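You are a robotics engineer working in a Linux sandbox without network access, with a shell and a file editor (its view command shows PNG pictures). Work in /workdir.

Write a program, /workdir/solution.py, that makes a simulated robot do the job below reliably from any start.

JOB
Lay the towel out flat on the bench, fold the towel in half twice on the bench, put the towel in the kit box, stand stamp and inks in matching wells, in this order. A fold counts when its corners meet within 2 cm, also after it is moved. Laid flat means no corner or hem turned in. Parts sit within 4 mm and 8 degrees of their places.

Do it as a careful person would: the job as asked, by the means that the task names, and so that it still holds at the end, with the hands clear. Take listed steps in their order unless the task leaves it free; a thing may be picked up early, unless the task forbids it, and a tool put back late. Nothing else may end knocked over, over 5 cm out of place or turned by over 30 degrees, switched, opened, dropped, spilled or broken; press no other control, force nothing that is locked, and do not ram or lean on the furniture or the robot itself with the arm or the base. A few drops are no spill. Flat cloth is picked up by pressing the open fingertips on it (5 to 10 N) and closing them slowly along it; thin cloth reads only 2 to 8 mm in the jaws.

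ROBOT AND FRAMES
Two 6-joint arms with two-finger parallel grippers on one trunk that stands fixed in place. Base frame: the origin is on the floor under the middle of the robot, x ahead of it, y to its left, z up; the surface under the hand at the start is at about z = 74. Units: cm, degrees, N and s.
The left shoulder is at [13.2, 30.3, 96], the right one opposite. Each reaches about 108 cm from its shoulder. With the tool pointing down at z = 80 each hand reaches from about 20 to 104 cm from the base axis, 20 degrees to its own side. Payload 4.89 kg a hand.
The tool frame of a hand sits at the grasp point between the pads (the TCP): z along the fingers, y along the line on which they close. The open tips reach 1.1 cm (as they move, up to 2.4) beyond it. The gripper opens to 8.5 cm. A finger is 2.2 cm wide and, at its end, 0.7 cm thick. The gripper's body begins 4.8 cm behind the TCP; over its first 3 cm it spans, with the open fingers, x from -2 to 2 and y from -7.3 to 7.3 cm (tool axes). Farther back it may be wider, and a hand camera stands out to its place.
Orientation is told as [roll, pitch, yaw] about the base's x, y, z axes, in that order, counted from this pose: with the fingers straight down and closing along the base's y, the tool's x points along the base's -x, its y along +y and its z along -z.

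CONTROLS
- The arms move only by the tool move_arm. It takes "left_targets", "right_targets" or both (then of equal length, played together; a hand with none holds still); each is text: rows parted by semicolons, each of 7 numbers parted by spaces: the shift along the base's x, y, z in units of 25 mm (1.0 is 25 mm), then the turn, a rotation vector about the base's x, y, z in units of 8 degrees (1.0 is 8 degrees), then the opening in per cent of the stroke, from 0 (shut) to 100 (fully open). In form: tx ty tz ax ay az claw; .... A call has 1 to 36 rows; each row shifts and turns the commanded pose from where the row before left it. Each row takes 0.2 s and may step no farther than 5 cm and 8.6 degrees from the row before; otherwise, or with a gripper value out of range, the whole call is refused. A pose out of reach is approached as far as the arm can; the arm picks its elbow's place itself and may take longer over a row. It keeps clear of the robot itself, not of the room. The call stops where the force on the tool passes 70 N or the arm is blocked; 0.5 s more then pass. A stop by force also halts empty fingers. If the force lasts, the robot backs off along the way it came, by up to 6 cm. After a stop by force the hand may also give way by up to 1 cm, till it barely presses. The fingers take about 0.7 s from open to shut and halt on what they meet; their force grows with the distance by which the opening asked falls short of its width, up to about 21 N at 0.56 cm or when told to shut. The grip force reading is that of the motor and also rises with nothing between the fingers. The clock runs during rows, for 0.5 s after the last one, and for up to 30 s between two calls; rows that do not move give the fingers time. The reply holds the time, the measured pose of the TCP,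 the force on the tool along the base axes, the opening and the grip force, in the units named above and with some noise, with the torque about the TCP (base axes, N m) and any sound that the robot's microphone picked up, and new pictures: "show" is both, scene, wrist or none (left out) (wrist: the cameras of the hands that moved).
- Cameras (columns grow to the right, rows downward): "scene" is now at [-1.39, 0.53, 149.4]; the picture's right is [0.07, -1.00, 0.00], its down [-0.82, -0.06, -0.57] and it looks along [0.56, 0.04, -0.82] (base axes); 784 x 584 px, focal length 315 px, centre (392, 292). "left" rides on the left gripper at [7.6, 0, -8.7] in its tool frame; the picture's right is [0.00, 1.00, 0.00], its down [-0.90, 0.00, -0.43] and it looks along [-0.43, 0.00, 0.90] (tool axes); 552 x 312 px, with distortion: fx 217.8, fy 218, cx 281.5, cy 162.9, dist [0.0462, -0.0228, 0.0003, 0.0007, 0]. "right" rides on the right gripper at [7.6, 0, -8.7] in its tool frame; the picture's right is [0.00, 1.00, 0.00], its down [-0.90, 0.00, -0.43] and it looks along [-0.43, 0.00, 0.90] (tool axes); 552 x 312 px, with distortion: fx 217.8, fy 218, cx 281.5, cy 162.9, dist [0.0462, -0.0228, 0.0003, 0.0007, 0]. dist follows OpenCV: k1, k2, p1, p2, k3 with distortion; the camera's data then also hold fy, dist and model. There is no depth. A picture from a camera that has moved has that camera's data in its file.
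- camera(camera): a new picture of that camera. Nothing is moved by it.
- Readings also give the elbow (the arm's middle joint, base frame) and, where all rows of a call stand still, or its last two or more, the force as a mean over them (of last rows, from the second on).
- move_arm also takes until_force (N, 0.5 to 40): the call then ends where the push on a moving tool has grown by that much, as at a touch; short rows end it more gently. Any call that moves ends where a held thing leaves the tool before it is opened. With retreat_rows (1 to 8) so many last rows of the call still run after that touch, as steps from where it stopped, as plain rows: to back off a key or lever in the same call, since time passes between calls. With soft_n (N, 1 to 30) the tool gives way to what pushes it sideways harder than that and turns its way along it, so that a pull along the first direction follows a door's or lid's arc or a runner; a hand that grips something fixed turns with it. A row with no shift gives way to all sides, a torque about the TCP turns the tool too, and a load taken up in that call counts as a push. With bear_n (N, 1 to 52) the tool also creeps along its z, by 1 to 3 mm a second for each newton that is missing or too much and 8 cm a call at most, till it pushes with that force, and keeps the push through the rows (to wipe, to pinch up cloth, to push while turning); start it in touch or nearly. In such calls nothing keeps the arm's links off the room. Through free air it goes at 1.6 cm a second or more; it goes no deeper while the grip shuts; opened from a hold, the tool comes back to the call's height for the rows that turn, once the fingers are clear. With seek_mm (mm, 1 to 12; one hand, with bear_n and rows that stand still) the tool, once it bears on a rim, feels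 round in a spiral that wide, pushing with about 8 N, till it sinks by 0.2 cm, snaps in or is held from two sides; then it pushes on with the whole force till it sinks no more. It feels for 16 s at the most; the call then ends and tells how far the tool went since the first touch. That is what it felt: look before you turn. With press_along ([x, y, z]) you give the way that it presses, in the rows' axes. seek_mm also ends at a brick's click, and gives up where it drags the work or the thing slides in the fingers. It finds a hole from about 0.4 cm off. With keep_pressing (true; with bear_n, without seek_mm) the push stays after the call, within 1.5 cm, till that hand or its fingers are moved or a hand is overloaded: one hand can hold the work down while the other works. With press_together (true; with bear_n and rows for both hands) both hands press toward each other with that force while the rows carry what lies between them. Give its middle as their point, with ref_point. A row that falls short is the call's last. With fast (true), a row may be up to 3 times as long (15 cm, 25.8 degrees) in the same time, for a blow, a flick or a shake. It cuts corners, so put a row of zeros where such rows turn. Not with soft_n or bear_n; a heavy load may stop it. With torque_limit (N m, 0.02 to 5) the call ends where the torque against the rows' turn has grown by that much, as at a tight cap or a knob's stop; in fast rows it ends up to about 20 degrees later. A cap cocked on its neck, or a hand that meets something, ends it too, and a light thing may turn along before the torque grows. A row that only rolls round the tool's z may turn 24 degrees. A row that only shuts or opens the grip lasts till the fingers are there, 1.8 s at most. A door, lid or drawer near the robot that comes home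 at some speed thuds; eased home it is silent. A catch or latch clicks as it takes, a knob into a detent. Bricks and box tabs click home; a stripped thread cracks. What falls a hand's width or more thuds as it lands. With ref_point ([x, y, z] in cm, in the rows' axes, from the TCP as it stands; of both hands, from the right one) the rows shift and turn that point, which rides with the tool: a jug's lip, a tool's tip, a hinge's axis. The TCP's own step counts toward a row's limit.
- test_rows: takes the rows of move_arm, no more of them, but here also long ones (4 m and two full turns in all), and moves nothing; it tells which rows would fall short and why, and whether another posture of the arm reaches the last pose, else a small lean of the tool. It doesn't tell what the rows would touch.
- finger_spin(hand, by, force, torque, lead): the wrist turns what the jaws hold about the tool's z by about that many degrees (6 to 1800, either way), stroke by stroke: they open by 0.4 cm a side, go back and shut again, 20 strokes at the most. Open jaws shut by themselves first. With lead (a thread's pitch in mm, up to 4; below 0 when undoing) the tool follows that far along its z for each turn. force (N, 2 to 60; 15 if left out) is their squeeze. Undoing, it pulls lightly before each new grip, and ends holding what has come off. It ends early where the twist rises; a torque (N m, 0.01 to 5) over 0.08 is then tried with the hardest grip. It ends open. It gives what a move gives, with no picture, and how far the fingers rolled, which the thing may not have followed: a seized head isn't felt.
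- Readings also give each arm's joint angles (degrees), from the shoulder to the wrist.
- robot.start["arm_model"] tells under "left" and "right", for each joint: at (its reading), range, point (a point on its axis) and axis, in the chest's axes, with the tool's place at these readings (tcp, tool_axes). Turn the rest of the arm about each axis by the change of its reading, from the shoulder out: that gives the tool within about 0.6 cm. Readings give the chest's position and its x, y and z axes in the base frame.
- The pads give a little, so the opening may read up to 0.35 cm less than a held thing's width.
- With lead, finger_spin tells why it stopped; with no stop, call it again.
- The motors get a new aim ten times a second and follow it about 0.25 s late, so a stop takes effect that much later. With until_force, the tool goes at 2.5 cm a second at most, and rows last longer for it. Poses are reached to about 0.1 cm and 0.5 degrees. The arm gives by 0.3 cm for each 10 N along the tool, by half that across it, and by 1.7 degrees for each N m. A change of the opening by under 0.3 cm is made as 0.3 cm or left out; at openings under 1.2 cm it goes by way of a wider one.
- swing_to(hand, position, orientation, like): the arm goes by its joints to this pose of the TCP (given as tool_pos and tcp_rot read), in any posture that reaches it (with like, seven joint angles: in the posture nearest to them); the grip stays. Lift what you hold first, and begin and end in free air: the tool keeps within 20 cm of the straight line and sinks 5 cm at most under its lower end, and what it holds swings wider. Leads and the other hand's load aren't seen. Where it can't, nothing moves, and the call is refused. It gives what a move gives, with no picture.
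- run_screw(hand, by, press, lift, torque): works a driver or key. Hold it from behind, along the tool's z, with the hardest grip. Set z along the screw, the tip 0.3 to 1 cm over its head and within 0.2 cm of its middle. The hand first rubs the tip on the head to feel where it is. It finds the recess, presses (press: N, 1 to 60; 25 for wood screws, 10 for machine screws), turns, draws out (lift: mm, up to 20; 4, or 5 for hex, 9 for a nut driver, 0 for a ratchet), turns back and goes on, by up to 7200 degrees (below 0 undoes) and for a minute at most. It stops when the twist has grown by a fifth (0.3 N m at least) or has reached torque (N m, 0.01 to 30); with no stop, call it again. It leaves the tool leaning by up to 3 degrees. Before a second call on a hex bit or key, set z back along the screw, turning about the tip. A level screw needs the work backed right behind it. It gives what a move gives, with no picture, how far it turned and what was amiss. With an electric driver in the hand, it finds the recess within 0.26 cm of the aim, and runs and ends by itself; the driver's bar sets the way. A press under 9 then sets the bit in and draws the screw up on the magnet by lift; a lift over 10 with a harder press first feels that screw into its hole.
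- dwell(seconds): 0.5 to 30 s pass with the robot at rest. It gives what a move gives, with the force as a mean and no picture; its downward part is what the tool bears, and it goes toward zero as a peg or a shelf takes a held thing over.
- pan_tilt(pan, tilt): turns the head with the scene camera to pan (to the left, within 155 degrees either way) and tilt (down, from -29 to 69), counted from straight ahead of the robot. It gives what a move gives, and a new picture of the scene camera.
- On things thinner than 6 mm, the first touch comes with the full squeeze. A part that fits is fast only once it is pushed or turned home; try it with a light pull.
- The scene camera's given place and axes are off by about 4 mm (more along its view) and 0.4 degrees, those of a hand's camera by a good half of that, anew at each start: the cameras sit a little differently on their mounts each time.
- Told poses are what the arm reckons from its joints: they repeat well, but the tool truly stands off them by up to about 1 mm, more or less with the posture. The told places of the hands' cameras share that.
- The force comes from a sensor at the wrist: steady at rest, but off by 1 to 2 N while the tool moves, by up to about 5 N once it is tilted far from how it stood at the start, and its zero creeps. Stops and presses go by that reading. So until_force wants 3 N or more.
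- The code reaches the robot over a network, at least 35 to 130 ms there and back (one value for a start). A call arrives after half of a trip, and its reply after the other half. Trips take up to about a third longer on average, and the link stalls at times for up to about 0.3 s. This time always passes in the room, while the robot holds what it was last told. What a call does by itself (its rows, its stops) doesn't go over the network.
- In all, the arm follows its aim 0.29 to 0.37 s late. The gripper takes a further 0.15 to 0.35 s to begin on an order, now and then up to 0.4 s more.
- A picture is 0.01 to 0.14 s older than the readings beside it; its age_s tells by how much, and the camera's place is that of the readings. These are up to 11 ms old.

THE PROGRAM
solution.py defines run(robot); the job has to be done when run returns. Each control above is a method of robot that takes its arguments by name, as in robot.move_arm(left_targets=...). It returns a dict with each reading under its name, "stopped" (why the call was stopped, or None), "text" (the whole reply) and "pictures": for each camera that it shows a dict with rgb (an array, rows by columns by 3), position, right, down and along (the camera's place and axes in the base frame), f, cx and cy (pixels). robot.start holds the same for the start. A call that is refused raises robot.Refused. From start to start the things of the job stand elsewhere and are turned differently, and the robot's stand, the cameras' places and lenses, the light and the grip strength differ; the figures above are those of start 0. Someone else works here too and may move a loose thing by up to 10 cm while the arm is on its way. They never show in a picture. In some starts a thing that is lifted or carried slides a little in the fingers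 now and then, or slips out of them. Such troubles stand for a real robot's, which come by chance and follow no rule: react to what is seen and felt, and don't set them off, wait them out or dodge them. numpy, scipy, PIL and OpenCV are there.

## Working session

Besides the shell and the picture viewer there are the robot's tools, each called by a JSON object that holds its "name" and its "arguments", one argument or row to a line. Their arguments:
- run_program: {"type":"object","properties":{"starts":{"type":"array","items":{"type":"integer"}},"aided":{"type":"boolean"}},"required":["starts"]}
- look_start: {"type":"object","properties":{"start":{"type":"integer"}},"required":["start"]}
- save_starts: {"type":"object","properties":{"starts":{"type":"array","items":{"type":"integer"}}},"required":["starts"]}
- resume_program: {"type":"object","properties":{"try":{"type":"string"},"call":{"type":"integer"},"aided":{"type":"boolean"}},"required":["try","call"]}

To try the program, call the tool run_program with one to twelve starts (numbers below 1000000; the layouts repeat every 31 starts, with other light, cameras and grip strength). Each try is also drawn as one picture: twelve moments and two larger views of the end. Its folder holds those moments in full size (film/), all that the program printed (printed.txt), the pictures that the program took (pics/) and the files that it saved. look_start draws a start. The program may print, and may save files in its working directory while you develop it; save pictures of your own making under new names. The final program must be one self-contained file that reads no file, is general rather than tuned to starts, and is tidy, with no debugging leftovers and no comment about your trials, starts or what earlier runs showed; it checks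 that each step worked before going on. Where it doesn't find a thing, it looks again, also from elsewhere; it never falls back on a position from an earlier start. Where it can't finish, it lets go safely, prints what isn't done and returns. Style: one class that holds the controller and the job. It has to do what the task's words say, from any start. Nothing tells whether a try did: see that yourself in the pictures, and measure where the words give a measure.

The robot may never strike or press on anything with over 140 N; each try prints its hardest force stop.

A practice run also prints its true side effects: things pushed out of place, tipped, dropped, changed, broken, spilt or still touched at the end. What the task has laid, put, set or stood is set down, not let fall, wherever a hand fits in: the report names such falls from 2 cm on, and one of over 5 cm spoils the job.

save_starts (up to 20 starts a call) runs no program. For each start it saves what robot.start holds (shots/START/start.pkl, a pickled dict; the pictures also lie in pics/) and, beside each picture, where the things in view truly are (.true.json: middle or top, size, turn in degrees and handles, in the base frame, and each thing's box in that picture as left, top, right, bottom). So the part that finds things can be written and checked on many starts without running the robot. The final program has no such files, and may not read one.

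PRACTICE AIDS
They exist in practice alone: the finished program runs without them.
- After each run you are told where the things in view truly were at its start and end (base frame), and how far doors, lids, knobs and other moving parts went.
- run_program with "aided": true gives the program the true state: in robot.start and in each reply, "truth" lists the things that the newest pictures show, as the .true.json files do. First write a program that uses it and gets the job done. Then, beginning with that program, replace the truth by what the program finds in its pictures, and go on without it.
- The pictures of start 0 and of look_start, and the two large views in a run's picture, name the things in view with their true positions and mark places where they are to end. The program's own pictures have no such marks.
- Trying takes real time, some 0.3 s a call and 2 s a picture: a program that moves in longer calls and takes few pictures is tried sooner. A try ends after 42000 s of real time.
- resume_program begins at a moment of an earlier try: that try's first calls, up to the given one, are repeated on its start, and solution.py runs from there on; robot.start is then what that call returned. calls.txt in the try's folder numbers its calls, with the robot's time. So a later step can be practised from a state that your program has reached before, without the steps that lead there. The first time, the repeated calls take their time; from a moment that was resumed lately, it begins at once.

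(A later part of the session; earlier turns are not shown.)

```bash
cd /workdir && grep -n -A8 "def footing\|def elbow_room" src/30_survey.py | head -24 && python3 - <<'E' && cat > dev/r3.py <<'G' && cat > dev/v.py <<'F' && python3 dev/keys.py 217 187 156 151 223 125 97 224 182 201 94 200 >> dev/v.py && dev/build.sh dev/harness.py dev/gaps.py dev/x.py && (timeout 100 env OMP_NUM_THREADS=1 python3 tmp/fake.py 6 2>&1 | tail -5 | cut -c1-200); dev/build.sh dev/harness.py dev/gaps.py dev/z.py dev/r3.py dev/v.py && python3 -c "import solution"
import sys; sys.path.insert(0,'dev')
from ed import *
sub('00_head.py','''UNDERLAP = 1.2                  # the first fold leaves so much of the lower hem bare, to take it by
HEM_INSET = -0.1                # of a pinch on that hem
''','''HEM_INSET = -0.2                # a pinch on two hems takes only their very edge
''')
sub('00_head.py','''OUTLINE_STEP = 0.2
''','''FOURFOLD = 0.34                 # jaws wider than this hold a ridge of two layers
OUTLINE_STEP = 0.2
''')
method('60_fold.py','fold_lengthwise','''    def fold_lengthwise(self, shape):
        """Fold the flat towel into a long strip.  Gives the crease for the second fold."""
        missing = self.box_round(shape).missing
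        plan = self.plan_lift(self.crease_of(shape, self.site.angle, 1))
        self.pick_up(plan, self.pinch_ridge)
        self.fly(plan)
        self.find_box()
        self.mark_obstacles()
        shape = self.checked(self.find_towel(), TOWEL_LONG, ROUGH_TOLERANCE)
        crease = self.crease_of(shape, self.crease_after(plan).heading, 2)
        self.press_strip(crease)
        # The fuller of the two upper corners is the one to go underneath: it is less apt to turn in.
        return self.scan_strip(self.changed(crease, sense=np.sign(missing @ [1, -1, 1, -1])))
''')
method('60_fold.py','scan_strip','''    def scan_strip(self, crease):
        """The crease across the strip, found anew from straight above both of its ends."""
        way = self.toward(crease.heading % 180)
        self.travel({hand: self.overhead(hand, crease.middle + SIDE[hand] * PAD_LONG * way,
                                         self.heading(-SIDE[hand] * way)) for hand in HANDS}, opening=STROKE)
        shape = self.checked(self.completed(list(map(self.picture, HANDS)), crease.middle),
                             TOWEL_LONG, STRIP_TOLERANCE)
        return self.out_to_hem(self.changed(self.crease_of(shape, crease.heading, 2), sense=crease.sense), shape)
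''')
sub('40_towel_see.py','''        seen = self.silhouette(pictures, shape.centre, 40, 0.1)
        if seen and not seen.cut.any():
            return seen
''','''        return self.completed(pictures, shape.centre)

    def completed(self, pictures, near):
        """The outline in these close pictures, helped out by further ones where they miss a part."""
        shape = self.silhouette(pictures, near, 40, 0.1)
        if shape and not shape.cut.any():
            return shape
''')
method('60_fold.py','fold_across','''    def fold_across(self, crease):
        """Fold the strip in half.  Gives the crease to carry it by."""
        plan = self.take_strip(crease)
        self.fly(plan)
        shape = self.checked(self.find_towel(36), PAD_LONG, ROUGH_TOLERANCE)
        out = self.toward(plan.berth.heading + 135 * plan.sense)
        corners = self.box_round(shape).corners
        self.iron([SimpleNamespace(point=corners[np.argmax(corners @ out)], size=1.0, out=out)])
        shape = self.checked(self.find_towel(36), PAD_LONG, PAD_TOLERANCE)
        # The loose corners splay out as they hang, so their side gets more room in the box.
        crease = self.crease_of(shape, plan.berth.heading, 4)
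        return self.out_to_hem(self.changed(crease, hem=plan.sense, sidestep=-0.4 * plan.sense), shape)

    def take_strip(self, crease):
        """Pinch up the strip's middle until both hems stay in the jaws.  Gives the plan to follow."""
        for _ in range(8):
            plan = self.plan_lift(crease)
            if self.pick_up(plan, self.pinch_ridge):
                return plan
            self.lift(HANDS, -1.6, step=1.0)
            self.release_ridge(3.0)
            self.stretch(crease)
            crease = self.scan_strip(crease)
        raise RuntimeError("the towel's lower layer would not stay in the jaws")

    def stretch(self, crease):
        """Draw a ridge flat again, from as far out on both sides of it as the arms can."""
        way = self.toward(crease.heading % 180)
        for reach in (17, 13, 10):
            if self.shove({hand: crease.middle + SIDE[hand] * np.outer([reach, reach + 2.4], way)
                           for hand in HANDS}, rows=6):
                break
''')
sub('60_fold.py','''        self.lift_and_lay(crease, self.pinch_crease)
''','''        plan = self.plan_lift(crease)
        self.pick_up(plan, self.pinch_crease)
        self.fly(plan)
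''')
s=open('src/60_fold.py').read(); a=s.index('    def lift_and_lay'); b=s.index('    def berths_for(')
open('src/60_fold.py','w').write(s[:a]+s[b:])
method('60_fold.py','pick_up','''    def pick_up(self, plan, grasp):
        """Grasp a crease and raise it a little.  True if the jaws have kept all of its layers."""
        crease, grips = plan.crease, plan.holds[0]
        stands, least = {hand: grip.pose for hand, grip in grips.items()}, dict.fromkeys(HANDS, FIRM)
        if crease.layers > 1:
            hand = max(grips, key=lambda hand: grips[hand].offset * crease.hem)
            stands[hand], least[hand] = self.stand_on_hem(hand, stands[hand], crease), FOURFOLD
        self.travel({hand: self.aside(hand, stand) for hand, stand in stands.items()}, opening=RIDGE_OPENING)
        self.go({hand: [self.shifted(stand, z=BENCH_Z + 7)] for hand, stand in stands.items()})
        grasp(stands, crease)
        self.play({hand: 2 * [self.raised(self.pose(hand), 2.0)] for hand in HANDS}, [3, 8])
        return all(self.width(hand) > least[hand] for hand in HANDS)
''')
sub('60_fold.py','''    def stand_on_inner(self, hand, pose, crease):
        """The pose in which to pinch the inner layer alone: squeezed with the outer, it slips."""''','''    def stand_on_hem(self, hand, pose, crease):
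        """The pose for a pinch on the hems, made exact by a close look."""''')
sub('60_fold.py','''        land({hand: path[-count:] for hand, path in paths.items()})
''','''        land({hand: path[-count:] for hand, path in paths.items()})
        self.release_ridge(1.8 if plan.crease.layers == 1 else 5.0)
''')
sub('60_fold.py',"(brink - crease.drop - 3.0)","(brink - crease.drop - 2.5 - crease.layers)")
E

TRIES=[(-.2,2.1,10),(-.45,2.1,10),(-.2,1.7,10),(-.2,2.1,6)]; FORCE_TILL=330; GIVE_UP=540; Dev.tries=0
_pu=Dev.pick_up
def _try(j,p,grasp):
    global HEM_INSET,RIDGE_FORCE
    c=p.crease; t=TRIES[0]
    if c.layers==2:
        if j.state['time']>GIVE_UP: raise Late()
        t=TRIES[(j.idx+j.tries)%len(TRIES)]; j.tries+=1
    HEM_INSET,CREASE_BITES[2],RIDGE_FORCE=t
    ok=_pu(j,p,grasp); G=p.holds[0]; h=max(G,key=lambda h:G[h].offset*c.hem)
    if c.layers>1: log('>> TRY',j.n,j.phase,*t,h[0],'lean',G[h].lean,'hem %.2f>%.2f'%(j.w0[h],j.width(h)),'closed %.2f>%.2f'%(j.w0[OTHER[h]],j.width(OTHER[h])),'F %.0f'%j.f0[h],'t%d'%j.state['time'])
    return ok and not(c.layers==2 and j.state['time']<FORCE_TILL)
Dev.pick_up=_try
def _sw(j,*a): j.w0={h:j.width(h) for h in HANDS}; j.f0={h:j.state[h+'_force'][2] for h in HANDS}
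around('pinch_crease',None,_sw); around('pinch_ridge',None,_sw)
def _st(j,*a): j.phase='f1'; j.plan=j.plan1
around('stretch',_st)
def _p1(j,p):
    if p.crease.layers==1: j.plan1=p
around('fly',_p1)
G
VARS=[('','')]
FLAT_BY=300; LAX=1.2; BAD=4
F
```

```text
187:    def elbow_room(self, points):
188-        """How far a point on the bench is from other things, or from slipping off its edge."""
189-        return np.minimum(self.clearance(points), self.on_bench(points) + 1.2)
190-
191:    def footing(self, points):
192-        """The least room round these points, if they are all on the bench or all in the bay."""
193-        return max(self.elbow_room(points).min(), self.depth_in_bay(points).min())
194-
195-    def choose_site(self):
196-        """The free part of the bench where both hands get at the spread towel best."""
197-        centres = self.bench.grid.points[::2, ::2, :2].reshape(-1, 2)
198-        centres = centres[np.minimum(self.clearance(centres), self.on_bench(centres)) > 16]
199-        if not len(centres):
6 [70,24] 174 21 2.8 | brink[64,24,0] c2.2 s10 10s [0,0][30,30] | brink[72,10,0] c1.7 s11 7s [-7,0][30,20] | wall[74,-16,0] c0.3 s11 2s [0,0][10,10]
```

```bash
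cd /workdir && python3 - <<'E' && dev/build.sh dev/harness.py dev/gaps.py dev/z.py dev/r3.py dev/v.py && python3 -c "import solution" && python3 dev/lint.py | tail -8 | cut -c1-200
import sys; sys.path.insert(0,'dev')
from ed import *
sub('60_fold.py',"            self.lift(HANDS, -1.6, step=1.0)\n","            self.move({hand: [self.shifted(self.pose(hand), z=BENCH_Z + 1)] for hand in HANDS}, step=1.0)\n")
E
```

```text
unused survey
unused lay_flat
unused fold_lengthwise
unused fold_across
unused box_towel
unused KitJob
2188 lines; 117 long
```

{"name": "run_program", "arguments": {
  "starts": [217,187,156,151,223,125,97,224,182,201,94,200],
  "aided": true
}}

```text
start 217: the program ran to its end; ended at 302 s after 144 calls; force stops 0; side effects: none; picture: runs/156_start217/film.png
truly, at the start (base frame, cm): towel middle [58.6, 82.1, 76.2], its own corners [[53.9, 94.4, 74.1], [63.9, 83.2, 74.1], [48.6, 74.0, 74.4], [61.6, 92.4, 74.1]], 18% lying open; bench top [67.3, 15.5, 74.0], turned -90.0 degrees; kit box top [43.8, 23.8, 74.5], turned -90.0 degrees; dot stamp middle [47.8, -0.6, 77.6], turned -175.0 degrees; red ink pot middle [54.4, -0.1, 76.9], turned -85.0 degrees; yellow ink pot middle [41.2, -1.1, 76.9], turned -85.0 degrees; green ink pot middle [34.6, -1.6, 76.9], turned -85.0 degrees; blue ink pot middle [60.9, 0.5, 76.9], turned -85.0 degrees; ink tray middle [47.8, -0.6, 74.5], turned -85.0 degrees; kit box middle [43.8, 20.5, 75.8], turned -90.0 degrees
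truly, at the end (base frame, cm): towel middle [85.6, 2.3, 74.1], its own corners [[67.8, 25.4, 74.1], [68.5, -20.9, 74.1], [103.1, -21.4, 74.1], [100.8, 24.1, 75.1]], 99% lying open; bench top [67.3, 15.5, 74.0], turned -90.0 degrees; kit box top [43.8, 23.8, 74.5], turned -90.0 degrees; dot stamp middle [47.8, -0.6, 77.6], turned -175.0 degrees; red ink pot middle [54.4, -0.1, 76.9], turned -85.0 degrees; yellow ink pot middle [41.2, -1.1, 76.9], turned -85.0 degrees; green ink pot middle [34.6, -1.6, 76.9], turned -85.0 degrees; blue ink pot middle [60.9, 0.5, 76.9], turned -85.0 degrees

start 187: the program ran to its end; ended at 386 s after 188 calls; force stops 0; side effects: none; picture: runs/156_start187/film.png
truly, at the start (base frame, cm): towel middle [75.6, 25.4, 76.8], its own corners [[71.7, 38.5, 74.1], [82.8, 27.7, 74.1], [62.9, 14.8, 74.1], [74.1, 34.4, 78.4]], 15% lying open; bench top [82.3, -29.5, 74.0], turned -90.0 degrees; kit box top [58.8, -21.2, 74.5], turned -90.0 degrees; dot stamp middle [59.9, -47.3, 77.6], turned -177.0 degrees; red ink pot middle [66.5, -47.0, 76.9], turned -87.0 degrees; yellow ink pot middle [53.4, -47.7, 76.9], turned -87.0 degrees; green ink pot middle [46.8, -48.0, 76.9], turned -87.0 degrees; blue ink pot middle [73.1, -46.6, 76.9], turned -87.0 degrees; kit box middle [58.8, -24.5, 75.8], turned -90.0 degrees; ink tray middle [59.9, -47.3, 74.5], turned -87.0 degrees
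truly, at the end (base frame, cm): towel middle [65.8, 17.4, 74.1], its own corners [[48.6, 40.8, 74.9], [51.7, -2.9, 75.2], [83.1, -6.5, 74.1], [82.7, 40.8, 74.7]], 100% lying open; kit box top [58.8, -21.2, 74.5], turned -90.0 degrees; red ink pot middle [66.5, -47.0, 76.9], turned -87.0 degrees; green ink pot middle [46.8, -48.0, 76.9], turned -87.0 degrees; blue ink pot middle [73.1, -46.6, 76.9], turned -87.0 degrees; kit box middle [58.8, -24.5, 75.8], turned -90.0 degrees

start 156: the program ran to its end; ended at 666 s after 258 calls; force stops 0; side effects: none; picture: runs/156_start156/film.png
truly, at the start (base frame, cm): towel middle [75.6, 25.4, 76.8], its own corners [[71.7, 38.5, 74.1], [82.8, 27.7, 74.1], [62.9, 14.8, 74.1], [74.1, 34.4, 78.4]], 15% lying open; bench top [82.3, -29.5, 74.0], turned -90.0 degrees; kit box top [58.8, -21.2, 74.5], turned -90.0 degrees; dot stamp middle [59.9, -47.3, 77.6], turned -177.0 degrees; red ink pot middle [66.5, -47.0, 76.9], turned -87.0 degrees; yellow ink pot middle [53.4, -47.7, 76.9], turned -87.0 degrees; green ink pot middle [46.8, -48.0, 76.9], turned -87.0 degrees; blue ink pot middle [73.1, -46.6, 76.9], turned -87.0 degrees; kit box middle [58.8, -24.5, 75.8], turned -90.0 degrees; ink tray middle [59.9, -47.3, 74.5], turned -87.0 degrees
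truly, at the end (base frame, cm): towel middle [59.1, -21.8, 74.8], its own corners [[47.8, -30.7, 74.8], [48.0, -30.3, 74.6], [48.5, -30.4, 74.6], [48.7, -31.0, 74.9]], 26% lying open; bench top [82.3, -29.5, 74.0], turned -90.0 degrees; kit box top [58.8, -21.2, 74.5], turned -90.0 degrees; dot stamp middle [59.9, -47.3, 77.6], turned -177.0 degrees; red ink pot middle [66.5, -47.0, 76.9], turned -87.0 degrees; yellow ink pot middle [53.4, -47.7, 76.9], turned -87.0 degrees; green ink pot middle [46.8, -48.0, 76.9], turned -87.0 degrees; blue ink pot middle [73.1, -46.6, 76.9], turned -87.0 degrees; kit box middle [58.8, -24.5, 75.8], turned -90.0 degrees; ink tray middle [59.9, -47.3, 74.5], turned -87.0 degrees

start 151: the program ran to its end; ended at 582 s after 248 calls; force stops 0; side effects: none; picture: runs/156_start151/film.png
truly, at the start (base frame, cm): towel middle [68.1, 37.6, 76.2], its own corners [[67.6, 50.8, 74.1], [73.5, 36.9, 74.1], [51.5, 34.9, 74.1], [74.1, 46.7, 74.1]], 20% lying open; bench top [82.3, -19.5, 74.0], turned -90.0 degrees; kit box top [58.8, -11.2, 74.5], turned -90.0 degrees; dot stamp middle [61.0, -39.8, 77.6], turned -78.0 degrees; red ink pot middle [67.8, -39.9, 76.9], turned 178.0 degrees; yellow ink pot middle [53.5, -39.3, 76.9], turned -89.0 degrees; green ink pot middle [46.9, -39.4, 76.9], turned -89.0 degrees; blue ink pot middle [73.7, -39.8, 76.9], turned 107.0 degrees; kit box middle [58.8, -14.5, 75.8], turned -90.0 degrees; ink tray middle [60.1, -39.1, 74.5], turned -89.0 degrees
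truly, at the end (base frame, cm): towel middle [51.7, 31.0, 74.2], its own corners [[43.7, 54.4, 74.3], [43.4, 7.6, 74.5], [43.4, 7.6, 74.1], [43.8, 54.8, 74.1]], 51% lying open; bench top [82.3, -19.5, 74.0], turned -90.0 degrees; kit box top [58.8, -11.2, 74.5], turned -90.0 degrees; dot stamp middle [61.0, -39.8, 77.6], turned -78.0 degrees; red ink pot middle [67.8, -39.9, 76.9], turned 178.0 degrees; yellow ink pot middle [53.5, -39.3, 76.9], turned -89.0 degrees; green ink pot middle [46.9, -39.4, 76.9], turned -89.0 degrees; blue ink pot middle [73.7, -39.8, 76.9], turned 107.0 degrees; ink tray middle [60.1, -39.1, 74.5], turned -89.0 degrees; kit box middle [58.8, -14.5, 75.8], turned -90.0 degrees

start 223: the program ran to its end; ended at 495 s after 200 calls; force stops 0; side effects: none; picture: runs/156_start223/film.png
truly, at the start (base frame, cm): towel middle [79.7, 32.9, 76.8], its own corners [[80.4, 46.1, 74.1], [85.2, 31.4, 74.1], [64.9, 29.6, 74.1], [82.0, 40.7, 78.9]], 17% lying open; bench top [87.3, -24.5, 74.0], turned -90.0 degrees; kit box top [63.8, -16.2, 74.5], turned -90.0 degrees; dot stamp middle [67.1, -43.4, 77.6], turned -81.0 degrees; red ink pot middle [74.3, -41.4, 76.9], turned -80.0 degrees; yellow ink pot middle [61.3, -43.8, 76.9], turned -80.0 degrees; green ink pot middle [54.8, -45.0, 76.9], turned -80.0 degrees; blue ink pot middle [80.8, -40.2, 76.9], turned -80.0 degrees; ink tray middle [67.8, -42.6, 74.5], turned -80.0 degrees; kit box middle [63.8, -19.5, 75.8], turned -90.0 degrees
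truly, at the end (base frame, cm): towel middle [64.4, -16.9, 74.8], its own corners [[54.0, -25.8, 74.6], [54.3, -26.2, 76.0], [53.6, -25.9, 74.9], [53.6, -25.8, 74.7]], 26% lying open; bench top [87.3, -24.5, 74.0], turned -90.0 degrees; kit box top [63.8, -16.2, 74.5], turned -90.0 degrees; dot stamp middle [67.1, -43.4, 77.6], turned -81.0 degrees; red ink pot middle [74.3, -41.4, 76.9], turned -80.0 degrees; yellow ink pot middle [61.3, -43.8, 76.9], turned -80.0 degrees; green ink pot middle [54.8, -45.0, 76.9], turned -80.0 degrees; blue ink pot middle [80.8, -40.2, 76.9], turned -80.0 degrees; kit box middle [63.8, -19.5, 75.8], turned -90.0 degrees; ink tray middle [67.8, -42.6, 74.5], turned -80.0 degrees

start 125: the program ran to its end; ended at 545 s after 215 calls; force stops 0; side effects: none; picture: runs/156_start125/film.png
truly, at the start (base frame, cm): towel middle [75.6, 25.4, 76.8], its own corners [[71.7, 38.5, 74.1], [82.8, 27.7, 74.1], [62.9, 14.8, 74.1], [74.1, 34.4, 78.4]], 15% lying open; bench top [82.3, -29.5, 74.0], turned -90.0 degrees; kit box top [58.8, -21.2, 74.5], turned -90.0 degrees; dot stamp middle [59.9, -47.3, 77.6], turned -177.0 degrees; red ink pot middle [66.5, -47.0, 76.9], turned -87.0 degrees; yellow ink pot middle [53.4, -47.7, 76.9], turned -87.0 degrees; green ink pot middle [46.8, -48.0, 76.9], turned -87.0 degrees; blue ink pot middle [73.1, -46.6, 76.9], turned -87.0 degrees; ink tray middle [59.9, -47.3, 74.5], turned -87.0 degrees; kit box middle [58.8, -24.5, 75.8], turned -90.0 degrees
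truly, at the end (base frame, cm): towel middle [52.6, 23.4, 74.2], its own corners [[44.3, 46.7, 74.2], [46.4, -0.1, 74.4], [46.2, -0.7, 74.1], [44.9, 46.8, 74.1]], 50% lying open; bench top [82.3, -29.5, 74.0], turned -90.0 degrees; kit box top [58.8, -21.2, 74.5], turned -90.0 degrees; dot stamp middle [59.9, -47.3, 77.6], turned -177.0 degrees; red ink pot middle [66.5, -47.0, 76.9], turned -87.0 degrees; yellow ink pot middle [53.4, -47.7, 76.9], turned -87.0 degrees; green ink pot middle [46.8, -48.0, 76.9], turned -87.0 degrees; blue ink pot middle [73.1, -46.6, 76.9], turned -87.0 degrees; kit box middle [58.8, -24.5, 75.8], turned -90.0 degrees; ink tray middle [59.9, -47.3, 74.5], turned -87.0 degrees

start 97: the program ran to its end; ended at 339 s after 140 calls; force stops 0; side effects: none; picture: runs/156_start97/film.png
truly, at the start (base frame, cm): towel middle [75.1, 41.6, 76.3], its own corners [[68.3, 52.6, 74.1], [80.9, 44.3, 74.1], [69.0, 32.4, 74.1], [69.4, 52.3, 74.3]], 17% lying open; bench top [87.3, -14.5, 74.0], turned -90.0 degrees; kit box top [63.8, -6.2, 74.5], turned -90.0 degrees; dot stamp middle [68.7, -31.5, 77.6], turned -172.0 degrees; red ink pot middle [75.2, -30.6, 76.9], turned -82.0 degrees; yellow ink pot middle [62.2, -32.5, 76.9], turned -82.0 degrees; green ink pot middle [55.6, -33.4, 76.9], turned -82.0 degrees; blue ink pot middle [81.8, -29.7, 76.9], turned -82.0 degrees; ink tray middle [68.7, -31.5, 74.5], turned -82.0 degrees; kit box middle [63.8, -9.5, 75.8], turned -90.0 degrees
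truly, at the end (base frame, cm): towel middle [70.6, 35.6, 74.1], its own corners [[88.8, 12.7, 74.1], [85.9, 59.3, 74.1], [52.3, 58.3, 74.2], [54.8, 11.8, 75.2]], 98% lying open; bench top [87.3, -14.5, 74.0], turned -90.0 degrees; kit box top [63.8, -6.2, 74.5], turned -90.0 degrees; kit box middle [63.8, -9.5, 75.8], turned -90.0 degrees

start 224: the program ran to its end; ended at 519 s after 190 calls; force stops 0; side effects: none; picture: runs/156_start224/film.png
truly, at the start (base frame, cm): towel middle [60.6, 33.3, 76.6], its own corners [[58.7, 46.6, 74.1], [66.7, 32.7, 74.1], [50.8, 26.0, 74.1], [65.0, 42.6, 76.1]], 16% lying open; bench top [77.3, -24.5, 74.0], turned -90.0 degrees; kit box top [53.8, -16.2, 74.5], turned -90.0 degrees; dot stamp middle [56.8, -43.5, 77.6], turned -176.0 degrees; red ink pot middle [63.4, -43.1, 76.9], turned -86.0 degrees; yellow ink pot middle [50.2, -44.0, 76.9], turned -86.0 degrees; green ink pot middle [43.7, -44.5, 76.9], turned -86.0 degrees; blue ink pot middle [70.0, -42.6, 76.9], turned -86.0 degrees; ink tray middle [56.8, -43.5, 74.5], turned -86.0 degrees; kit box middle [53.8, -19.5, 75.8], turned -90.0 degrees
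truly, at the end (base frame, cm): towel middle [54.2, -16.6, 74.9], its own corners [[42.5, -24.4, 75.3], [42.7, -24.0, 75.0], [42.7, -24.6, 74.6], [44.0, -26.7, 74.6]], 28% lying open; bench top [77.3, -24.5, 74.0], turned -90.0 degrees; kit box top [53.8, -16.2, 74.5], turned -90.0 degrees; dot stamp middle [56.8, -43.5, 77.6], turned -176.0 degrees; red ink pot middle [63.4, -43.1, 76.9], turned -86.0 degrees; yellow ink pot middle [50.2, -44.0, 76.9], turned -86.0 degrees; green ink pot middle [43.7, -44.5, 76.9], turned -86.0 degrees; blue ink pot middle [70.0, -42.6, 76.9], turned -86.0 degrees; kit box middle [53.8, -19.5, 75.8], turned -90.0 degrees; ink tray middle [56.8, -43.5, 74.5], turned -86.0 degrees

start 182: the program ran to its end; ended at 339 s after 154 calls; force stops 0; side effects: none; picture: runs/156_start182/film.png
truly, at the start (base frame, cm): towel middle [68.1, 37.6, 76.2], its own corners [[67.6, 50.8, 74.1], [73.5, 36.9, 74.1], [51.5, 34.9, 74.1], [74.1, 46.7, 74.1]], 20% lying open; bench top [82.3, -19.5, 74.0], turned -90.0 degrees; kit box top [58.8, -11.2, 74.5], turned -90.0 degrees; dot stamp middle [61.0, -39.8, 77.6], turned -78.0 degrees; red ink pot middle [67.8, -39.9, 76.9], turned 178.0 degrees; yellow ink pot middle [53.5, -39.3, 76.9], turned -89.0 degrees; green ink pot middle [46.9, -39.4, 76.9], turned -89.0 degrees; blue ink pot middle [73.7, -39.8, 76.9], turned 107.0 degrees; kit box middle [58.8, -14.5, 75.8], turned -90.0 degrees; ink tray middle [60.1, -39.1, 74.5], turned -89.0 degrees
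truly, at the end (base frame, cm): towel middle [66.7, 30.7, 74.1], its own corners [[83.8, 54.1, 74.1], [82.9, 8.2, 75.7], [49.1, 7.7, 74.1], [50.0, 53.5, 74.6]], 98% lying open; bench top [82.3, -19.5, 74.0], turned -90.0 degrees; kit box top [58.8, -11.2, 74.5], turned -90.0 degrees; kit box middle [58.8, -14.5, 75.8], turned -90.0 degrees

start 201: the program ran to its end; ended at 332 s after 139 calls; force stops 0; side effects: none; picture: runs/156_start201/film.png
truly, at the start (base frame, cm): towel middle [83.3, 38.6, 76.4], its own corners [[79.1, 51.1, 74.1], [89.6, 38.6, 74.1], [69.8, 28.1, 74.1], [82.5, 49.4, 75.8]], 16% lying open; bench top [97.3, -24.5, 74.0], turned -90.0 degrees; kit box top [73.8, -16.2, 74.5], turned -90.0 degrees; dot stamp middle [74.3, -44.2, 77.6], turned -176.0 degrees; red ink pot middle [80.9, -43.7, 76.9], turned -86.0 degrees; yellow ink pot middle [67.7, -44.6, 76.9], turned -86.0 degrees; green ink pot middle [61.1, -45.1, 76.9], turned -86.0 degrees; blue ink pot middle [87.5, -43.2, 76.9], turned -86.0 degrees; ink tray middle [74.3, -44.2, 74.5], turned -86.0 degrees; kit box middle [73.8, -19.5, 75.8], turned -90.0 degrees
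truly, at the end (base frame, cm): towel middle [79.1, 25.1, 74.2], its own corners [[60.5, 4.1, 76.8], [66.4, 49.4, 74.9], [99.5, 46.0, 74.7], [90.5, 0.1, 75.6]], 95% lying open; bench top [97.3, -24.5, 74.0], turned -90.0 degrees; kit box top [73.8, -16.2, 74.5], turned -90.0 degrees; red ink pot middle [80.9, -43.7, 76.9], turned -86.0 degrees; green ink pot middle [61.1, -45.1, 76.9], turned -86.0 degrees; blue ink pot middle [87.5, -43.2, 76.9], turned -86.0 degrees; kit box middle [73.8, -19.5, 75.8], turned -90.0 degrees

start 94: the program ran to its end; ended at 592 s after 239 calls; force stops 0; side effects: none; picture: runs/156_start94/film.png
truly, at the start (base frame, cm): towel middle [75.6, 25.4, 76.8], its own corners [[71.7, 38.5, 74.1], [82.8, 27.7, 74.1], [62.9, 14.8, 74.1], [74.1, 34.4, 78.4]], 15% lying open; bench top [82.3, -29.5, 74.0], turned -90.0 degrees; kit box top [58.8, -21.2, 74.5], turned -90.0 degrees; dot stamp middle [59.9, -47.3, 77.6], turned -177.0 degrees; red ink pot middle [66.5, -47.0, 76.9], turned -87.0 degrees; yellow ink pot middle [53.4, -47.7, 76.9], turned -87.0 degrees; green ink pot middle [46.8, -48.0, 76.9], turned -87.0 degrees; blue ink pot middle [73.1, -46.6, 76.9], turned -87.0 degrees; ink tray middle [59.9, -47.3, 74.5], turned -87.0 degrees; kit box middle [58.8, -24.5, 75.8], turned -90.0 degrees
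truly, at the end (base frame, cm): towel middle [51.8, 20.8, 74.4], its own corners [[43.8, 42.5, 74.3], [44.5, -0.7, 74.5], [44.8, -2.0, 74.1], [44.8, 43.2, 74.1]], 47% lying open; bench top [82.3, -29.5, 74.0], turned -90.0 degrees; kit box top [58.8, -21.2, 74.5], turned -90.0 degrees; dot stamp middle [59.9, -47.3, 77.6], turned -177.0 degrees; red ink pot middle [66.5, -47.0, 76.9], turned -87.0 degrees; blue ink pot middle [73.1, -46.6, 76.9], turned -87.0 degrees; kit box middle [58.8, -24.5, 75.8], turned -90.0 degrees

start 200: the program ran to its end; ended at 475 s after 179 calls; force stops 0; side effects: none; picture: runs/156_start200/film.png
truly, at the start (base frame, cm): towel middle [55.7, 69.1, 76.7], its own corners [[54.9, 82.6, 74.1], [62.0, 69.2, 74.1], [40.8, 66.3, 74.1], [59.1, 78.5, 77.3]], 16% lying open; bench top [62.3, 10.5, 74.0], turned -90.0 degrees; kit box top [38.8, 18.8, 74.5], turned -90.0 degrees; dot stamp middle [41.2, -7.9, 77.6], turned -168.0 degrees; red ink pot middle [47.6, -6.4, 76.9], turned -78.0 degrees; yellow ink pot middle [34.8, -9.3, 76.9], turned -78.0 degrees; green ink pot middle [28.3, -10.7, 76.9], turned -78.0 degrees; blue ink pot middle [54.1, -5.0, 76.9], turned -78.0 degrees; kit box middle [38.8, 15.5, 75.8], turned -90.0 degrees; ink tray middle [41.2, -7.9, 74.5], turned -78.0 degrees
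truly, at the end (base frame, cm): towel middle [39.1, 19.1, 74.8], its own corners [[27.6, 27.8, 75.2], [28.4, 27.7, 74.6], [28.0, 27.4, 74.7], [27.6, 27.4, 75.1]], 26% lying open; bench top [62.3, 10.5, 74.0], turned -90.0 degrees; kit box top [38.8, 18.8, 74.5], turned -90.0 degrees; dot stamp middle [41.2, -7.9, 77.6], turned -168.0 degrees; red ink pot middle [47.6, -6.4, 76.9], turned -78.0 degrees; yellow ink pot middle [34.8, -9.3, 76.9], turned -78.0 degrees; green ink pot middle [28.3, -10.7, 76.9], turned -78.0 degrees; blue ink pot middle [54.1, -5.0, 76.9], turned -78.0 degrees; kit box middle [38.8, 15.5, 75.8], turned -90.0 degrees; yellow t-shirt middle [57.0, -47.5, 76.2], its own corners (two of the hem, then the upper outer ends) [[51.9, -49.8, 74.3], [57.4, -46.9, 74.2], [60.2, -53.7, 74.1], [52.6, -36.0, 74.1]], the middle of its top edge [61.5, -44.0, 74.2], 22% lying open; ink tray middle [41.2, -7.9, 74.5], turned -78.0 degrees
```

```bash
cd /workdir; bash dev/k.sh 156 "K ..\.see|TRY|ERR|FLAT" | sed 's/| top.*//'; grep -l Traceback runs/156_*/log.txt
```

```text
== 125
FLAT 88 191
K f1.see 118 [[0.3,0.3,0.3],[-0.2,0.3,0.2]] | 0.4/0.5 
TRY 129 f2 -0.45 2.1 10 l lean 0 hem 0.20>0.20 closed 0.31>0.31 F 3 t318
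K f1.see 143 [[0.1,0.6,0.3],[-0.5,-0.1,0.1]] | 0.6/0.7 
TRY 153 f2 -0.2 1.7 10 l lean 0 hem 0.25>0.25 closed 0.31>0.31 F 10 t385
K f1.see 167 [[0.1,0.6,0.3],[-0.6,-0.2,0.1]] | 0.6/0.7 
TRY 177 f2 -0.2 2.1 6 l lean 0 hem 0.20>0.20 closed 0.56>0.53 F 6 t452
K f1.see 191 [[0.1,0.7,0.3],[-0.5,-0.2,0.1]] | 0.7/0.8 
TRY 201 f2 -0.2 2.1 10 l lean 0 hem 0.20>0.20 closed 0.45>0.45 F 22 t518
K f1.see 215 [[0.2,0.6,0.3],[-0.6,-0.1,0.1]] | 0.6/0.7 
ERR late
== 151
FLAT 118 229
K f1.see 148 [[0.0,0.0,0.4],[0.0,-0.3,0.2]] | 0.3/0.4 
TRY 159 f2 -0.2 2.1 6 r lean -7 hem 0.19>0.19 closed 0.45>0.38 F 8 t358
K f1.see 173 [[-0.0,0.1,0.4],[0.0,-0.3,0.2]] | 0.3/0.4 
TRY 184 f2 -0.2 2.1 10 r lean -7 hem 0.26>0.26 closed 0.29>0.29 F 11 t426
K f1.see 198 [[0.0,-0.1,0.4],[-0.1,-0.3,0.2]] | 0.3/0.4 
TRY 209 f2 -0.45 2.1 10 r lean -7 hem 0.26>0.26 closed 0.29>0.29 F 9 t492
K f1.see 223 [[0.0,-0.1,0.4],[-0.1,-0.3,0.2]] | 0.3/0.4 
TRY 234 f2 -0.2 1.7 10 r lean -7 hem 0.19>0.19 closed 0.38>0.35 F 9 t556
K f1.see 248 [[0.0,0.0,0.4],[-0.1,-0.4,0.2]] | 0.4/0.5 
ERR late
== 156
FLAT 79 145
K f1.see 109 [[0.4,-0.9,0.2],[0.1,0.2,0.3]] | 1.0/1.0 
TRY 120 f2 -0.2 1.7 10 r lean -7 hem 0.20>0.20 closed 0.29>0.29 F 10 t277
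K f1.see 129 [[0.2,-1.1,0.2],[-0.0,0.1,0.2]] | 1.1/1.1 
TRY 140 f2 -0.2 2.1 6 r lean -7 hem 0.20>0.20 closed 0.29>0.29 F 6 t332
K f1.see 149 [[0.3,-1.1,0.2],[-0.1,0.2,0.2]] | 1.1/1.2 
TRY 160 f2 -0.2 2.1 10 r lean -7 hem 0.20>0.20 closed 0.35>0.32 F 10 t393
K f1.see 169 [[0.2,-1.1,0.2],[-0.1,0.2,0.2]] | 1.1/1.1 
TRY 180 f2 -0.45 2.1 10 r lean -7 hem 0.20>0.20 closed 0.41>0.41 F 10 t450
K f1.see 189 [[0.3,-1.1,0.2],[-0.0,0.2,0.2]] | 1.1/1.2 
TRY 200 f2 -0.2 1.7 10 r lean -7 hem 0.20>0.20 closed 0.32>0.29 F 10 t502
K f1.see 209 [[0.2,-1.1,0.2],[-0.0,0.2,0.1]] | 1.1/1.1 
TRY 220 f2 -0.2 2.1 6 r lean -7 hem 0.35>0.35 closed 0.29>0.29 F 6 t554
K f2.see 227 len -0.6 -0.1 0.1 -0.8 out -0.2 -0.4 0.4 0.2 at 21.8 17.5 z 0.0 0.0 0.1 0.4 | 1.0/1.1 
K f2.see 235 len -0.6 -0.1 0.1 -0.6 out -0.2 -0.4 0.4 0.6 at 23.6 19.5 z 0.0 0.0 0.1 0.3 | 1.1/1.2 
TRY 248 bx -0.2 2.1 10 r lean 0 hem 0.64>0.41 closed 0.35>0.32 F 9 t636
K bx.see 258 len -0.6 -0.1 0.1 -0.8 out -0.1 -0.2 0.2 0.5 at 21.0 18.0 z 0.5 0.5 0.7 0.8 | 1.0/1.0 
== 182
ERR late
== 187
ERR late
== 200
FLAT 70 139
K f1.see 106 [[-0.1,-0.0,0.2],[-0.2,-0.2,0.2]] | 0.3/0.3 
TRY 117 f2 -0.2 2.1 6 l lean -7 hem 0.58>0.58 closed 0.38>0.35 F 5 t302
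K f1.see 130 [[-0.2,-0.0,0.2],[-0.2,-0.2,0.2]] | 0.3/0.3 
TRY 141 f2 -0.2 2.1 10 l lean -7 hem 0.70>0.64 closed 0.38>0.38 F 10 t371
K f2.see 149 len -0.9 -0.4 0.4 0.5 out 0.5 0.1 -0.1 0.0 at 21.1 17.5 z 0.0 0.0 0.5 0.7 | 1.5/1.6 
K f2.see 155 len -1.0 -0.4 0.4 0.5 out 0.5 0.1 -0.1 0.1 at 21.4 17.9 z 0.0 0.0 0.4 0.6 | 1.5/1.6 
TRY 168 bx -0.2 2.1 10 l lean 0 hem 0.77>0.64 closed 0.64>0.35 F 9 t442
K bx.see 179 len -0.6 -0.2 0.2 0.2 out 0.3 0.0 -0.0 0.4 at 21.3 17.3 z 0.5 0.6 1.0 1.1 | 0.9/1.0 
== 201
ERR late
== 217
ERR late
== 223
FLAT 121 249
K f1.see 151 [[0.2,-0.3,1.0],[-0.2,0.1,0.4]] | 0.4/1.1 
TRY 162 f2 -0.2 2.1 10 r lean -7 hem 0.60>0.60 closed 0.36>0.32 F 11 t382
K f2.see 169 len -0.5 0.0 0.0 -0.8 out 0.2 0.0 0.0 0.4 at 22.2 16.9 z 0.0 0.1 0.3 1.4 | 0.9/1.6 
K f2.see 177 len -0.5 0.0 0.0 -0.6 out 0.2 -0.0 0.1 0.6 at 23.8 18.7 z 0.0 0.1 0.3 1.4 | 0.8/1.6 
TRY 190 bx -0.2 2.1 10 r lean 0 hem 0.76>0.40 closed 0.44>0.40 F 10 t465
K bx.see 200 len -0.4 0.0 -0.0 -0.7 out -0.1 -0.0 0.0 0.3 at 20.5 18.2 z 0.5 0.6 0.8 1.9 | 0.8/1.5 
== 224
FLAT 89 192
K f1.see 121 [[-0.4,0.1,0.1],[-0.5,-0.1,0.1]] | 0.5/0.5 
TRY 132 f2 -0.2 2.1 6 r lean 0 hem 0.32>0.15 closed 0.32>0.32 F 6 t351
K f1.see 141 [[-1.5,-1.3,0.0],[-0.2,-0.4,0.1]] | 2.0/2.0 
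TRY 152 f2 -0.2 2.1 10 r lean 0 hem 0.44>0.41 closed 0.48>0.48 F 10 t409
K f2.see 159 len 0.1 -0.0 0.0 -1.3 out 0.3 -0.1 0.1 1.3 at 21.6 17.3 z 0.0 0.5 0.7 0.4 | 1.9/1.9 
K f2.see 167 len -0.1 -0.2 0.2 -0.6 out 0.1 -0.4 0.4 2.1 at 24.1 19.7 z 0.0 0.2 0.4 0.0 | 2.5/2.5 
TRY 180 bx -0.2 2.1 10 r lean 0 hem 0.44>0.41 closed 0.65>0.36 F 9 t488
K bx.see 190 len -0.1 -0.1 0.1 -1.4 out 0.4 -0.2 0.2 2.5 at 21.7 16.3 z 0.5 0.9 1.2 0.5 | 3.0/3.0 
== 94
FLAT 99 202
K f1.see 129 [[0.3,0.5,0.5],[0.1,0.4,0.1]] | 0.6/0.8 
TRY 140 f2 -0.2 1.7 10 l lean 0 hem 0.20>0.20 closed 0.35>0.35 F 4 t330
K f1.see 151 [[0.3,0.5,0.5],[-0.0,0.3,0.2]] | 0.6/0.8 
TRY 162 f2 -0.2 2.1 6 l lean 0 hem 0.65>0.20 closed 0.40>0.35 F 6 t394
K f1.see 173 [[-0.2,1.3,0.5],[-0.1,0.2,0.2]] | 1.3/1.4 
TRY 184 f2 -0.2 2.1 10 l lean 0 hem 0.35>0.25 closed 0.47>0.45 F 3 t455
K f1.see 195 [[-0.1,1.2,0.5],[-0.4,-0.3,0.3]] | 1.2/1.3 
TRY 206 f2 -0.45 2.1 10 l lean 0 hem 0.25>0.25 closed 0.33>0.33 F 3 t514
K f1.see 217 [[-0.1,1.2,0.5],[-0.7,-0.5,0.2]] | 1.2/1.3 
TRY 228 f2 -0.2 1.7 10 l lean 0 hem 0.28>0.28 closed 0.35>0.35 F 17 t572
K f1.see 239 [[-0.3,1.3,0.4],[-1.0,-0.7,0.2]] | 1.3/1.4 
ERR late
== 97
ERR late
```

```bash
cd /workdir; cat > tmp/ov.py <<'E'
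import sys,re,glob,numpy as np; sys.path.insert(0,'dev')
from t5 import recs
from scipy.spatial.transform import Rotation
for d in sorted(glob.glob('runs/%s_start*'%sys.argv[1])):
    L=open(d+'/log.txt').read(); S={s[0]:s for s in recs(d)}
    for m in re.finditer(r'>> TRY (\d+) f2 (.*?) ([lr]) lean (\S+) hem (\S+)',L):
        n=int(m[1]); h={'l':'left','r':'right'}[m[3]]; o='left' if h=='right' else 'right'
        P=lambda n,h:np.array(S[n][2][h+'_tool_pos'])+2.4*Rotation.from_euler('xyz',S[n][2][h+'_tcp_rot'],degrees=True).apply([0,0,-1])
        K=np.array(S[n-2][3]['towel']['own_corners']); p=P(n-2,h); out=(p-P(n-2,o))[:2]; out/=np.linalg.norm(out); al=np.array([-out[1],out[0]])
        A=sorted([K[[0,1]],K[[2,3]]],key=lambda k:k[:,2].sum())
        pic=max(k for k in S if k<n and S[k][1]=='camera')
        print(d[14:],pic,m[2],m[5],'in %5.2f %5.2f'%tuple((a.mean(0)-p)[:2]@out for a in A),'off %5.2f %5.2f'%tuple((a.mean(0)-p)[:2]@al for a in A),'z %.2f %.2f'%(p[2],P(n-1,h)[2]),'mv %.2f %.2f'%tuple((P(n-1,h)-p)[:2]@v for v in(out,al)),'G',S[n][2][h+'_grip_force'])
E
python3 tmp/ov.py 156; python3 dev/top.py 0,0,5 156_125:122 156_151:152 156_156:113,213 156_94:133 156_200:110 156_223:155 156_224:145
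```

```text
125 122 -0.45 2.1 10 0.20>0.20 in -0.42 -0.47 off  0.04 -0.26 z 74.11 74.27 mv -0.03 0.03 G 34.2
125 146 -0.2 1.7 10 0.25>0.25 in -0.67 -0.48 off -0.03 -0.28 z 74.19 74.23 mv -0.06 0.03 G 12.4
125 170 -0.2 2.1 6 0.20>0.20 in -0.77 -0.52 off -0.01 -0.22 z 74.09 74.25 mv -0.06 -0.05 G 34.1
125 194 -0.2 2.1 10 0.20>0.20 in -1.31 -1.12 off  0.03 -0.22 z 74.15 74.21 mv -0.06 0.02 G 33.9
151 152 -0.2 2.1 6 0.19>0.19 in -0.41 -0.41 off -0.29 -0.14 z 74.12 74.24 mv 0.01 -0.07 G 40.7
151 177 -0.2 2.1 10 0.26>0.26 in -0.28 -0.28 off -0.32 -0.17 z 74.13 74.27 mv -0.11 -0.10 G 11.0
151 202 -0.45 2.1 10 0.26>0.26 in -0.53 -0.48 off -0.27 -0.07 z 74.12 74.22 mv -0.05 -0.03 G 9.1
151 227 -0.2 1.7 10 0.19>0.19 in -0.28 -0.24 off -0.31 -0.16 z 74.23 74.26 mv -0.10 -0.06 G 40.9
156 113 -0.2 1.7 10 0.20>0.20 in -0.23 -0.48 off  0.06  0.40 z 74.20 74.20 mv -0.15 -0.02 G 44.9
156 133 -0.2 2.1 6 0.20>0.20 in -0.37 -0.48 off  0.05  0.55 z 74.06 74.20 mv -0.06 -0.01 G 44.8
156 153 -0.2 2.1 10 0.20>0.20 in -0.17 -0.28 off  0.01  0.46 z 74.08 74.21 mv -0.03 -0.05 G 44.4
156 173 -0.45 2.1 10 0.20>0.20 in -0.37 -0.44 off  0.06  0.51 z 74.03 74.16 mv -0.14 -0.01 G 19.2
156 193 -0.2 1.7 10 0.20>0.20 in  0.11 -0.06 off  0.14  0.58 z 74.17 74.20 mv -0.16 -0.05 G 29.6
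156 213 -0.2 2.1 6 0.35>0.35 in -0.08 -0.20 off  0.01  0.46 z 74.09 74.23 mv -0.01 -0.00 G 44.4
200 110 -0.2 2.1 6 0.58>0.58 in -0.44 -0.29 off  0.24  0.30 z 74.04 74.19 mv 0.05 0.04 G 4.4
200 134 -0.2 2.1 10 0.70>0.64 in -0.32 -0.12 off  0.27  0.42 z 74.09 74.20 mv 0.03 -0.01 G 4.7
223 155 -0.2 2.1 10 0.60>0.60 in -0.47 -0.47 off -0.08  0.02 z 74.07 74.18 mv -0.09 -0.11 G 3.5
224 125 -0.2 2.1 6 0.32>0.15 in -0.95 -0.50 off  0.15  0.15 z 74.12 74.28 mv -0.02 0.05 G 41.9
224 145 -0.2 2.1 10 0.44>0.41 in -0.52  0.28 off -0.19  0.66 z 74.13 74.29 mv -0.02 0.03 G 9.3
94 133 -0.2 1.7 10 0.20>0.20 in -0.54 -0.74 off  0.29 -0.16 z 74.19 74.18 mv -0.07 0.01 G 22.4
94 155 -0.2 2.1 6 0.65>0.20 in -0.85 -1.00 off  0.28 -0.12 z 74.09 74.27 mv -0.08 0.05 G 35.8
94 177 -0.2 2.1 10 0.35>0.25 in -1.33 -1.17 off  0.33 -0.42 z 74.07 74.26 mv -0.02 0.08 G 35.2
94 199 -0.45 2.1 10 0.25>0.25 in -1.85 -1.60 off  0.12 -0.33 z 74.06 74.20 mv -0.06 0.01 G 36.7
94 221 -0.2 1.7 10 0.28>0.28 in -1.59 -1.20 off  0.16 -0.19 z 74.15 74.15 mv -0.06 -0.02 G 35.9Traceback (most recent call last):
  File "/workdir/dev/top.py", line 7, in <module>
    r,n=a.split(':'); d='runs/%s_start%s'%tuple(r.split('_')); n=int(n); S=list(recs(d))
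                                                                 ~~~^^^
ValueError: invalid literal for int() with base 10: '113,213'
```

View /workdir/tmp/a.png

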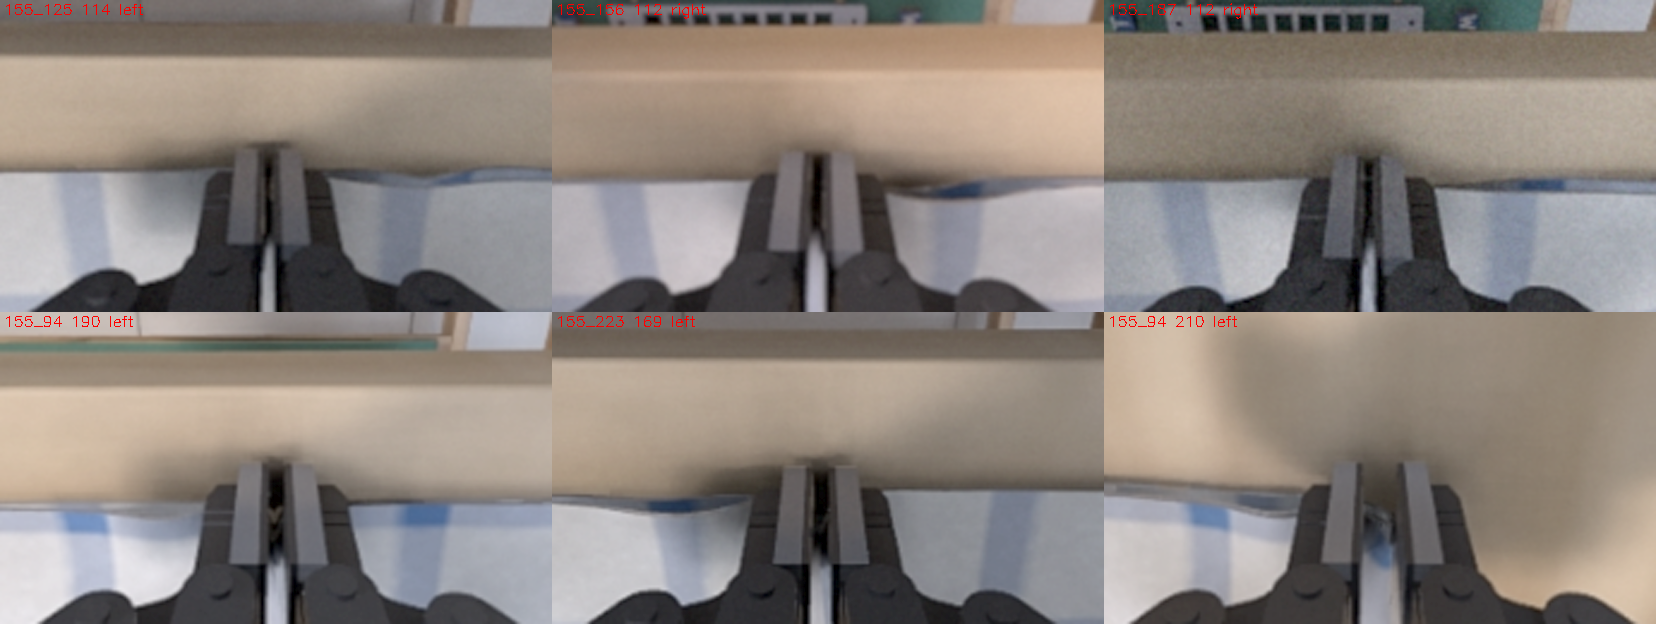

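```bash
cd /workdir; cat > tmp/gf.py <<'E'
import sys,re,glob,numpy as np; sys.path.insert(0,'dev')
from t5 import recs
for a in sys.argv[1:]:
  for d in sorted(glob.glob('runs/%s_start%s'%tuple(a.split('_')))):
    L=open(d+'/log.txt').read(); S={s[0]:s for s in recs(d)}
    for m in re.finditer(r'^(\d+) t\S+ r\S+ \S*pinch_(ridge|crease)/stroke',L,re.M):
        n=int(m[1]); print(d[5:].replace('start',''),n,m[2][0],*['| '+' '.join('%.2f/%.0f'%(S[k][2][h+'_grip_width'],S[k][2][h+'_grip_force']) for k in range(n,n+7) if k in S and S[k][1]=='move_arm' and S[k][2][h+'_grip_width']<1.2) for h in('left','right')])
E
python3 tmp/gf.py 156_200 156_223 156_224 156_151 155_94 155_223 155_187| sed 's/0\././g'; grep -l -i "light\|squeeze" dev/*.py | head; python3 dev/top.py 0,0,5 156_125:122 156_151:152 156_156:113 156_156:213 156_94:133 156_200:110 156_223:155 156_224:145
```

```text
156_200 78 r | .51/5 .26/26 .26/26 .26/26 .26/26 .26/26 .26/26 | .48/3 .26/26 .26/26 .26/26 .26/26 .26/26 .26/25
156_200 116 r | .58/6 .58/4 .58/4 .00/20 .00/22 | .38/25 .35/26 .35/26 .00/21 .00/21
156_200 140 r | .70/7 .64/5 .64/4 .58/3 .58/3 .58/3 | .38/26 .38/26 .38/26 .38/26 .38/26 .38/26
156_200 167 c | .77/14 .64/10 .64/11 .64/10 .61/9 .45/26 | .64/7 .35/25 .35/26 .35/26 .35/26 .35/26
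156_223 129 r | .24/32 .24/31 .24/31 .24/32 .24/32 | .48/3 .24/32 .24/32 .24/32 .24/31
156_223 161 r | .36/31 .32/32 .32/32 .32/31 .32/32 | .60/4 .60/4 .60/4 .36/32 .36/32
156_223 189 c | .44/32 .40/31 .40/32 .40/32 .40/32 | .76/18 .40/31 .40/32 .40/32 .40/32
156_224 97 r | .41/6 .24/42 .24/42 .24/42 .24/41 .24/42 .24/42 | .32/5 .27/4 .27/4 .27/4 .27/4 .24/42 .24/42
156_224 131 r | .32/42 .32/42 .32/42 .00/32 .00/32 | .32/7 .15/42 .15/42 .00/34 .00/34
156_224 151 r | .48/12 .48/11 .48/12 .44/11 .44/10 | .44/10 .41/9 .41/10 .41/9 .41/10
156_224 179 c | .65/15 .36/42 .36/42 .36/41 .36/42 | .44/11 .41/10 .41/11 .41/10 .41/11
156_151 126 r | .26/42 .26/40 .26/41 .26/41 .26/41 | .26/41 .26/41 .26/41 .26/41 .26/41
156_151 158 r | .45/12 .38/12 .38/11 .00/32 .00/31 | .19/41 .19/41 .19/41 .00/33 .00/33
156_151 183 r | .29/41 .29/41 .29/40 .00/33 .00/34 | .26/11 .26/11 .26/11 .00/33 .00/32
156_151 208 r | .29/41 .29/41 .29/41 .00/32 .00/33 | .26/10 .26/9 .26/9 .00/30 .00/31
156_151 233 r | .38/26 .35/25 .35/26 .00/33 .00/34 | .19/41 .19/41 .19/41 .00/33 .00/33
155_94 158 r | .25/36 .25/36 .25/35 .25/36 | .65/5 .25/36 .25/35 .25/35
155_94 189 r | .40/36 .40/35 .35/36 .35/36 | .53/6 .47/5 .47/4 .45/4
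155_94 209 c | .80/18 .40/36 .40/36 .40/35 | .40/36 .35/36 .35/36 .35/35
155_223 137 r | .56/6 .24/32 .24/32 .24/32 | .64/5 .24/32 .24/32 .24/32
155_223 168 r | .40/32 .40/32 .40/32 .36/32 | .32/32 .32/32 .32/32 .32/32
155_223 188 c | .60/24 .36/32 .36/32 .36/32 | .40/32 .36/31 .36/32 .36/31
155_187 79 r | .36/6 .25/41 .25/40 .25/40 | .36/8 .29/6 .29/5 .29/5
155_187 110 r | .29/41 .29/41 .29/41 .29/40 | .25/14 .25/14 .25/14 .25/15
dev/core.py
dev/r2.py
dev/v144.py
dev/v145.py
dev/v146.py
dev/v147.py
```

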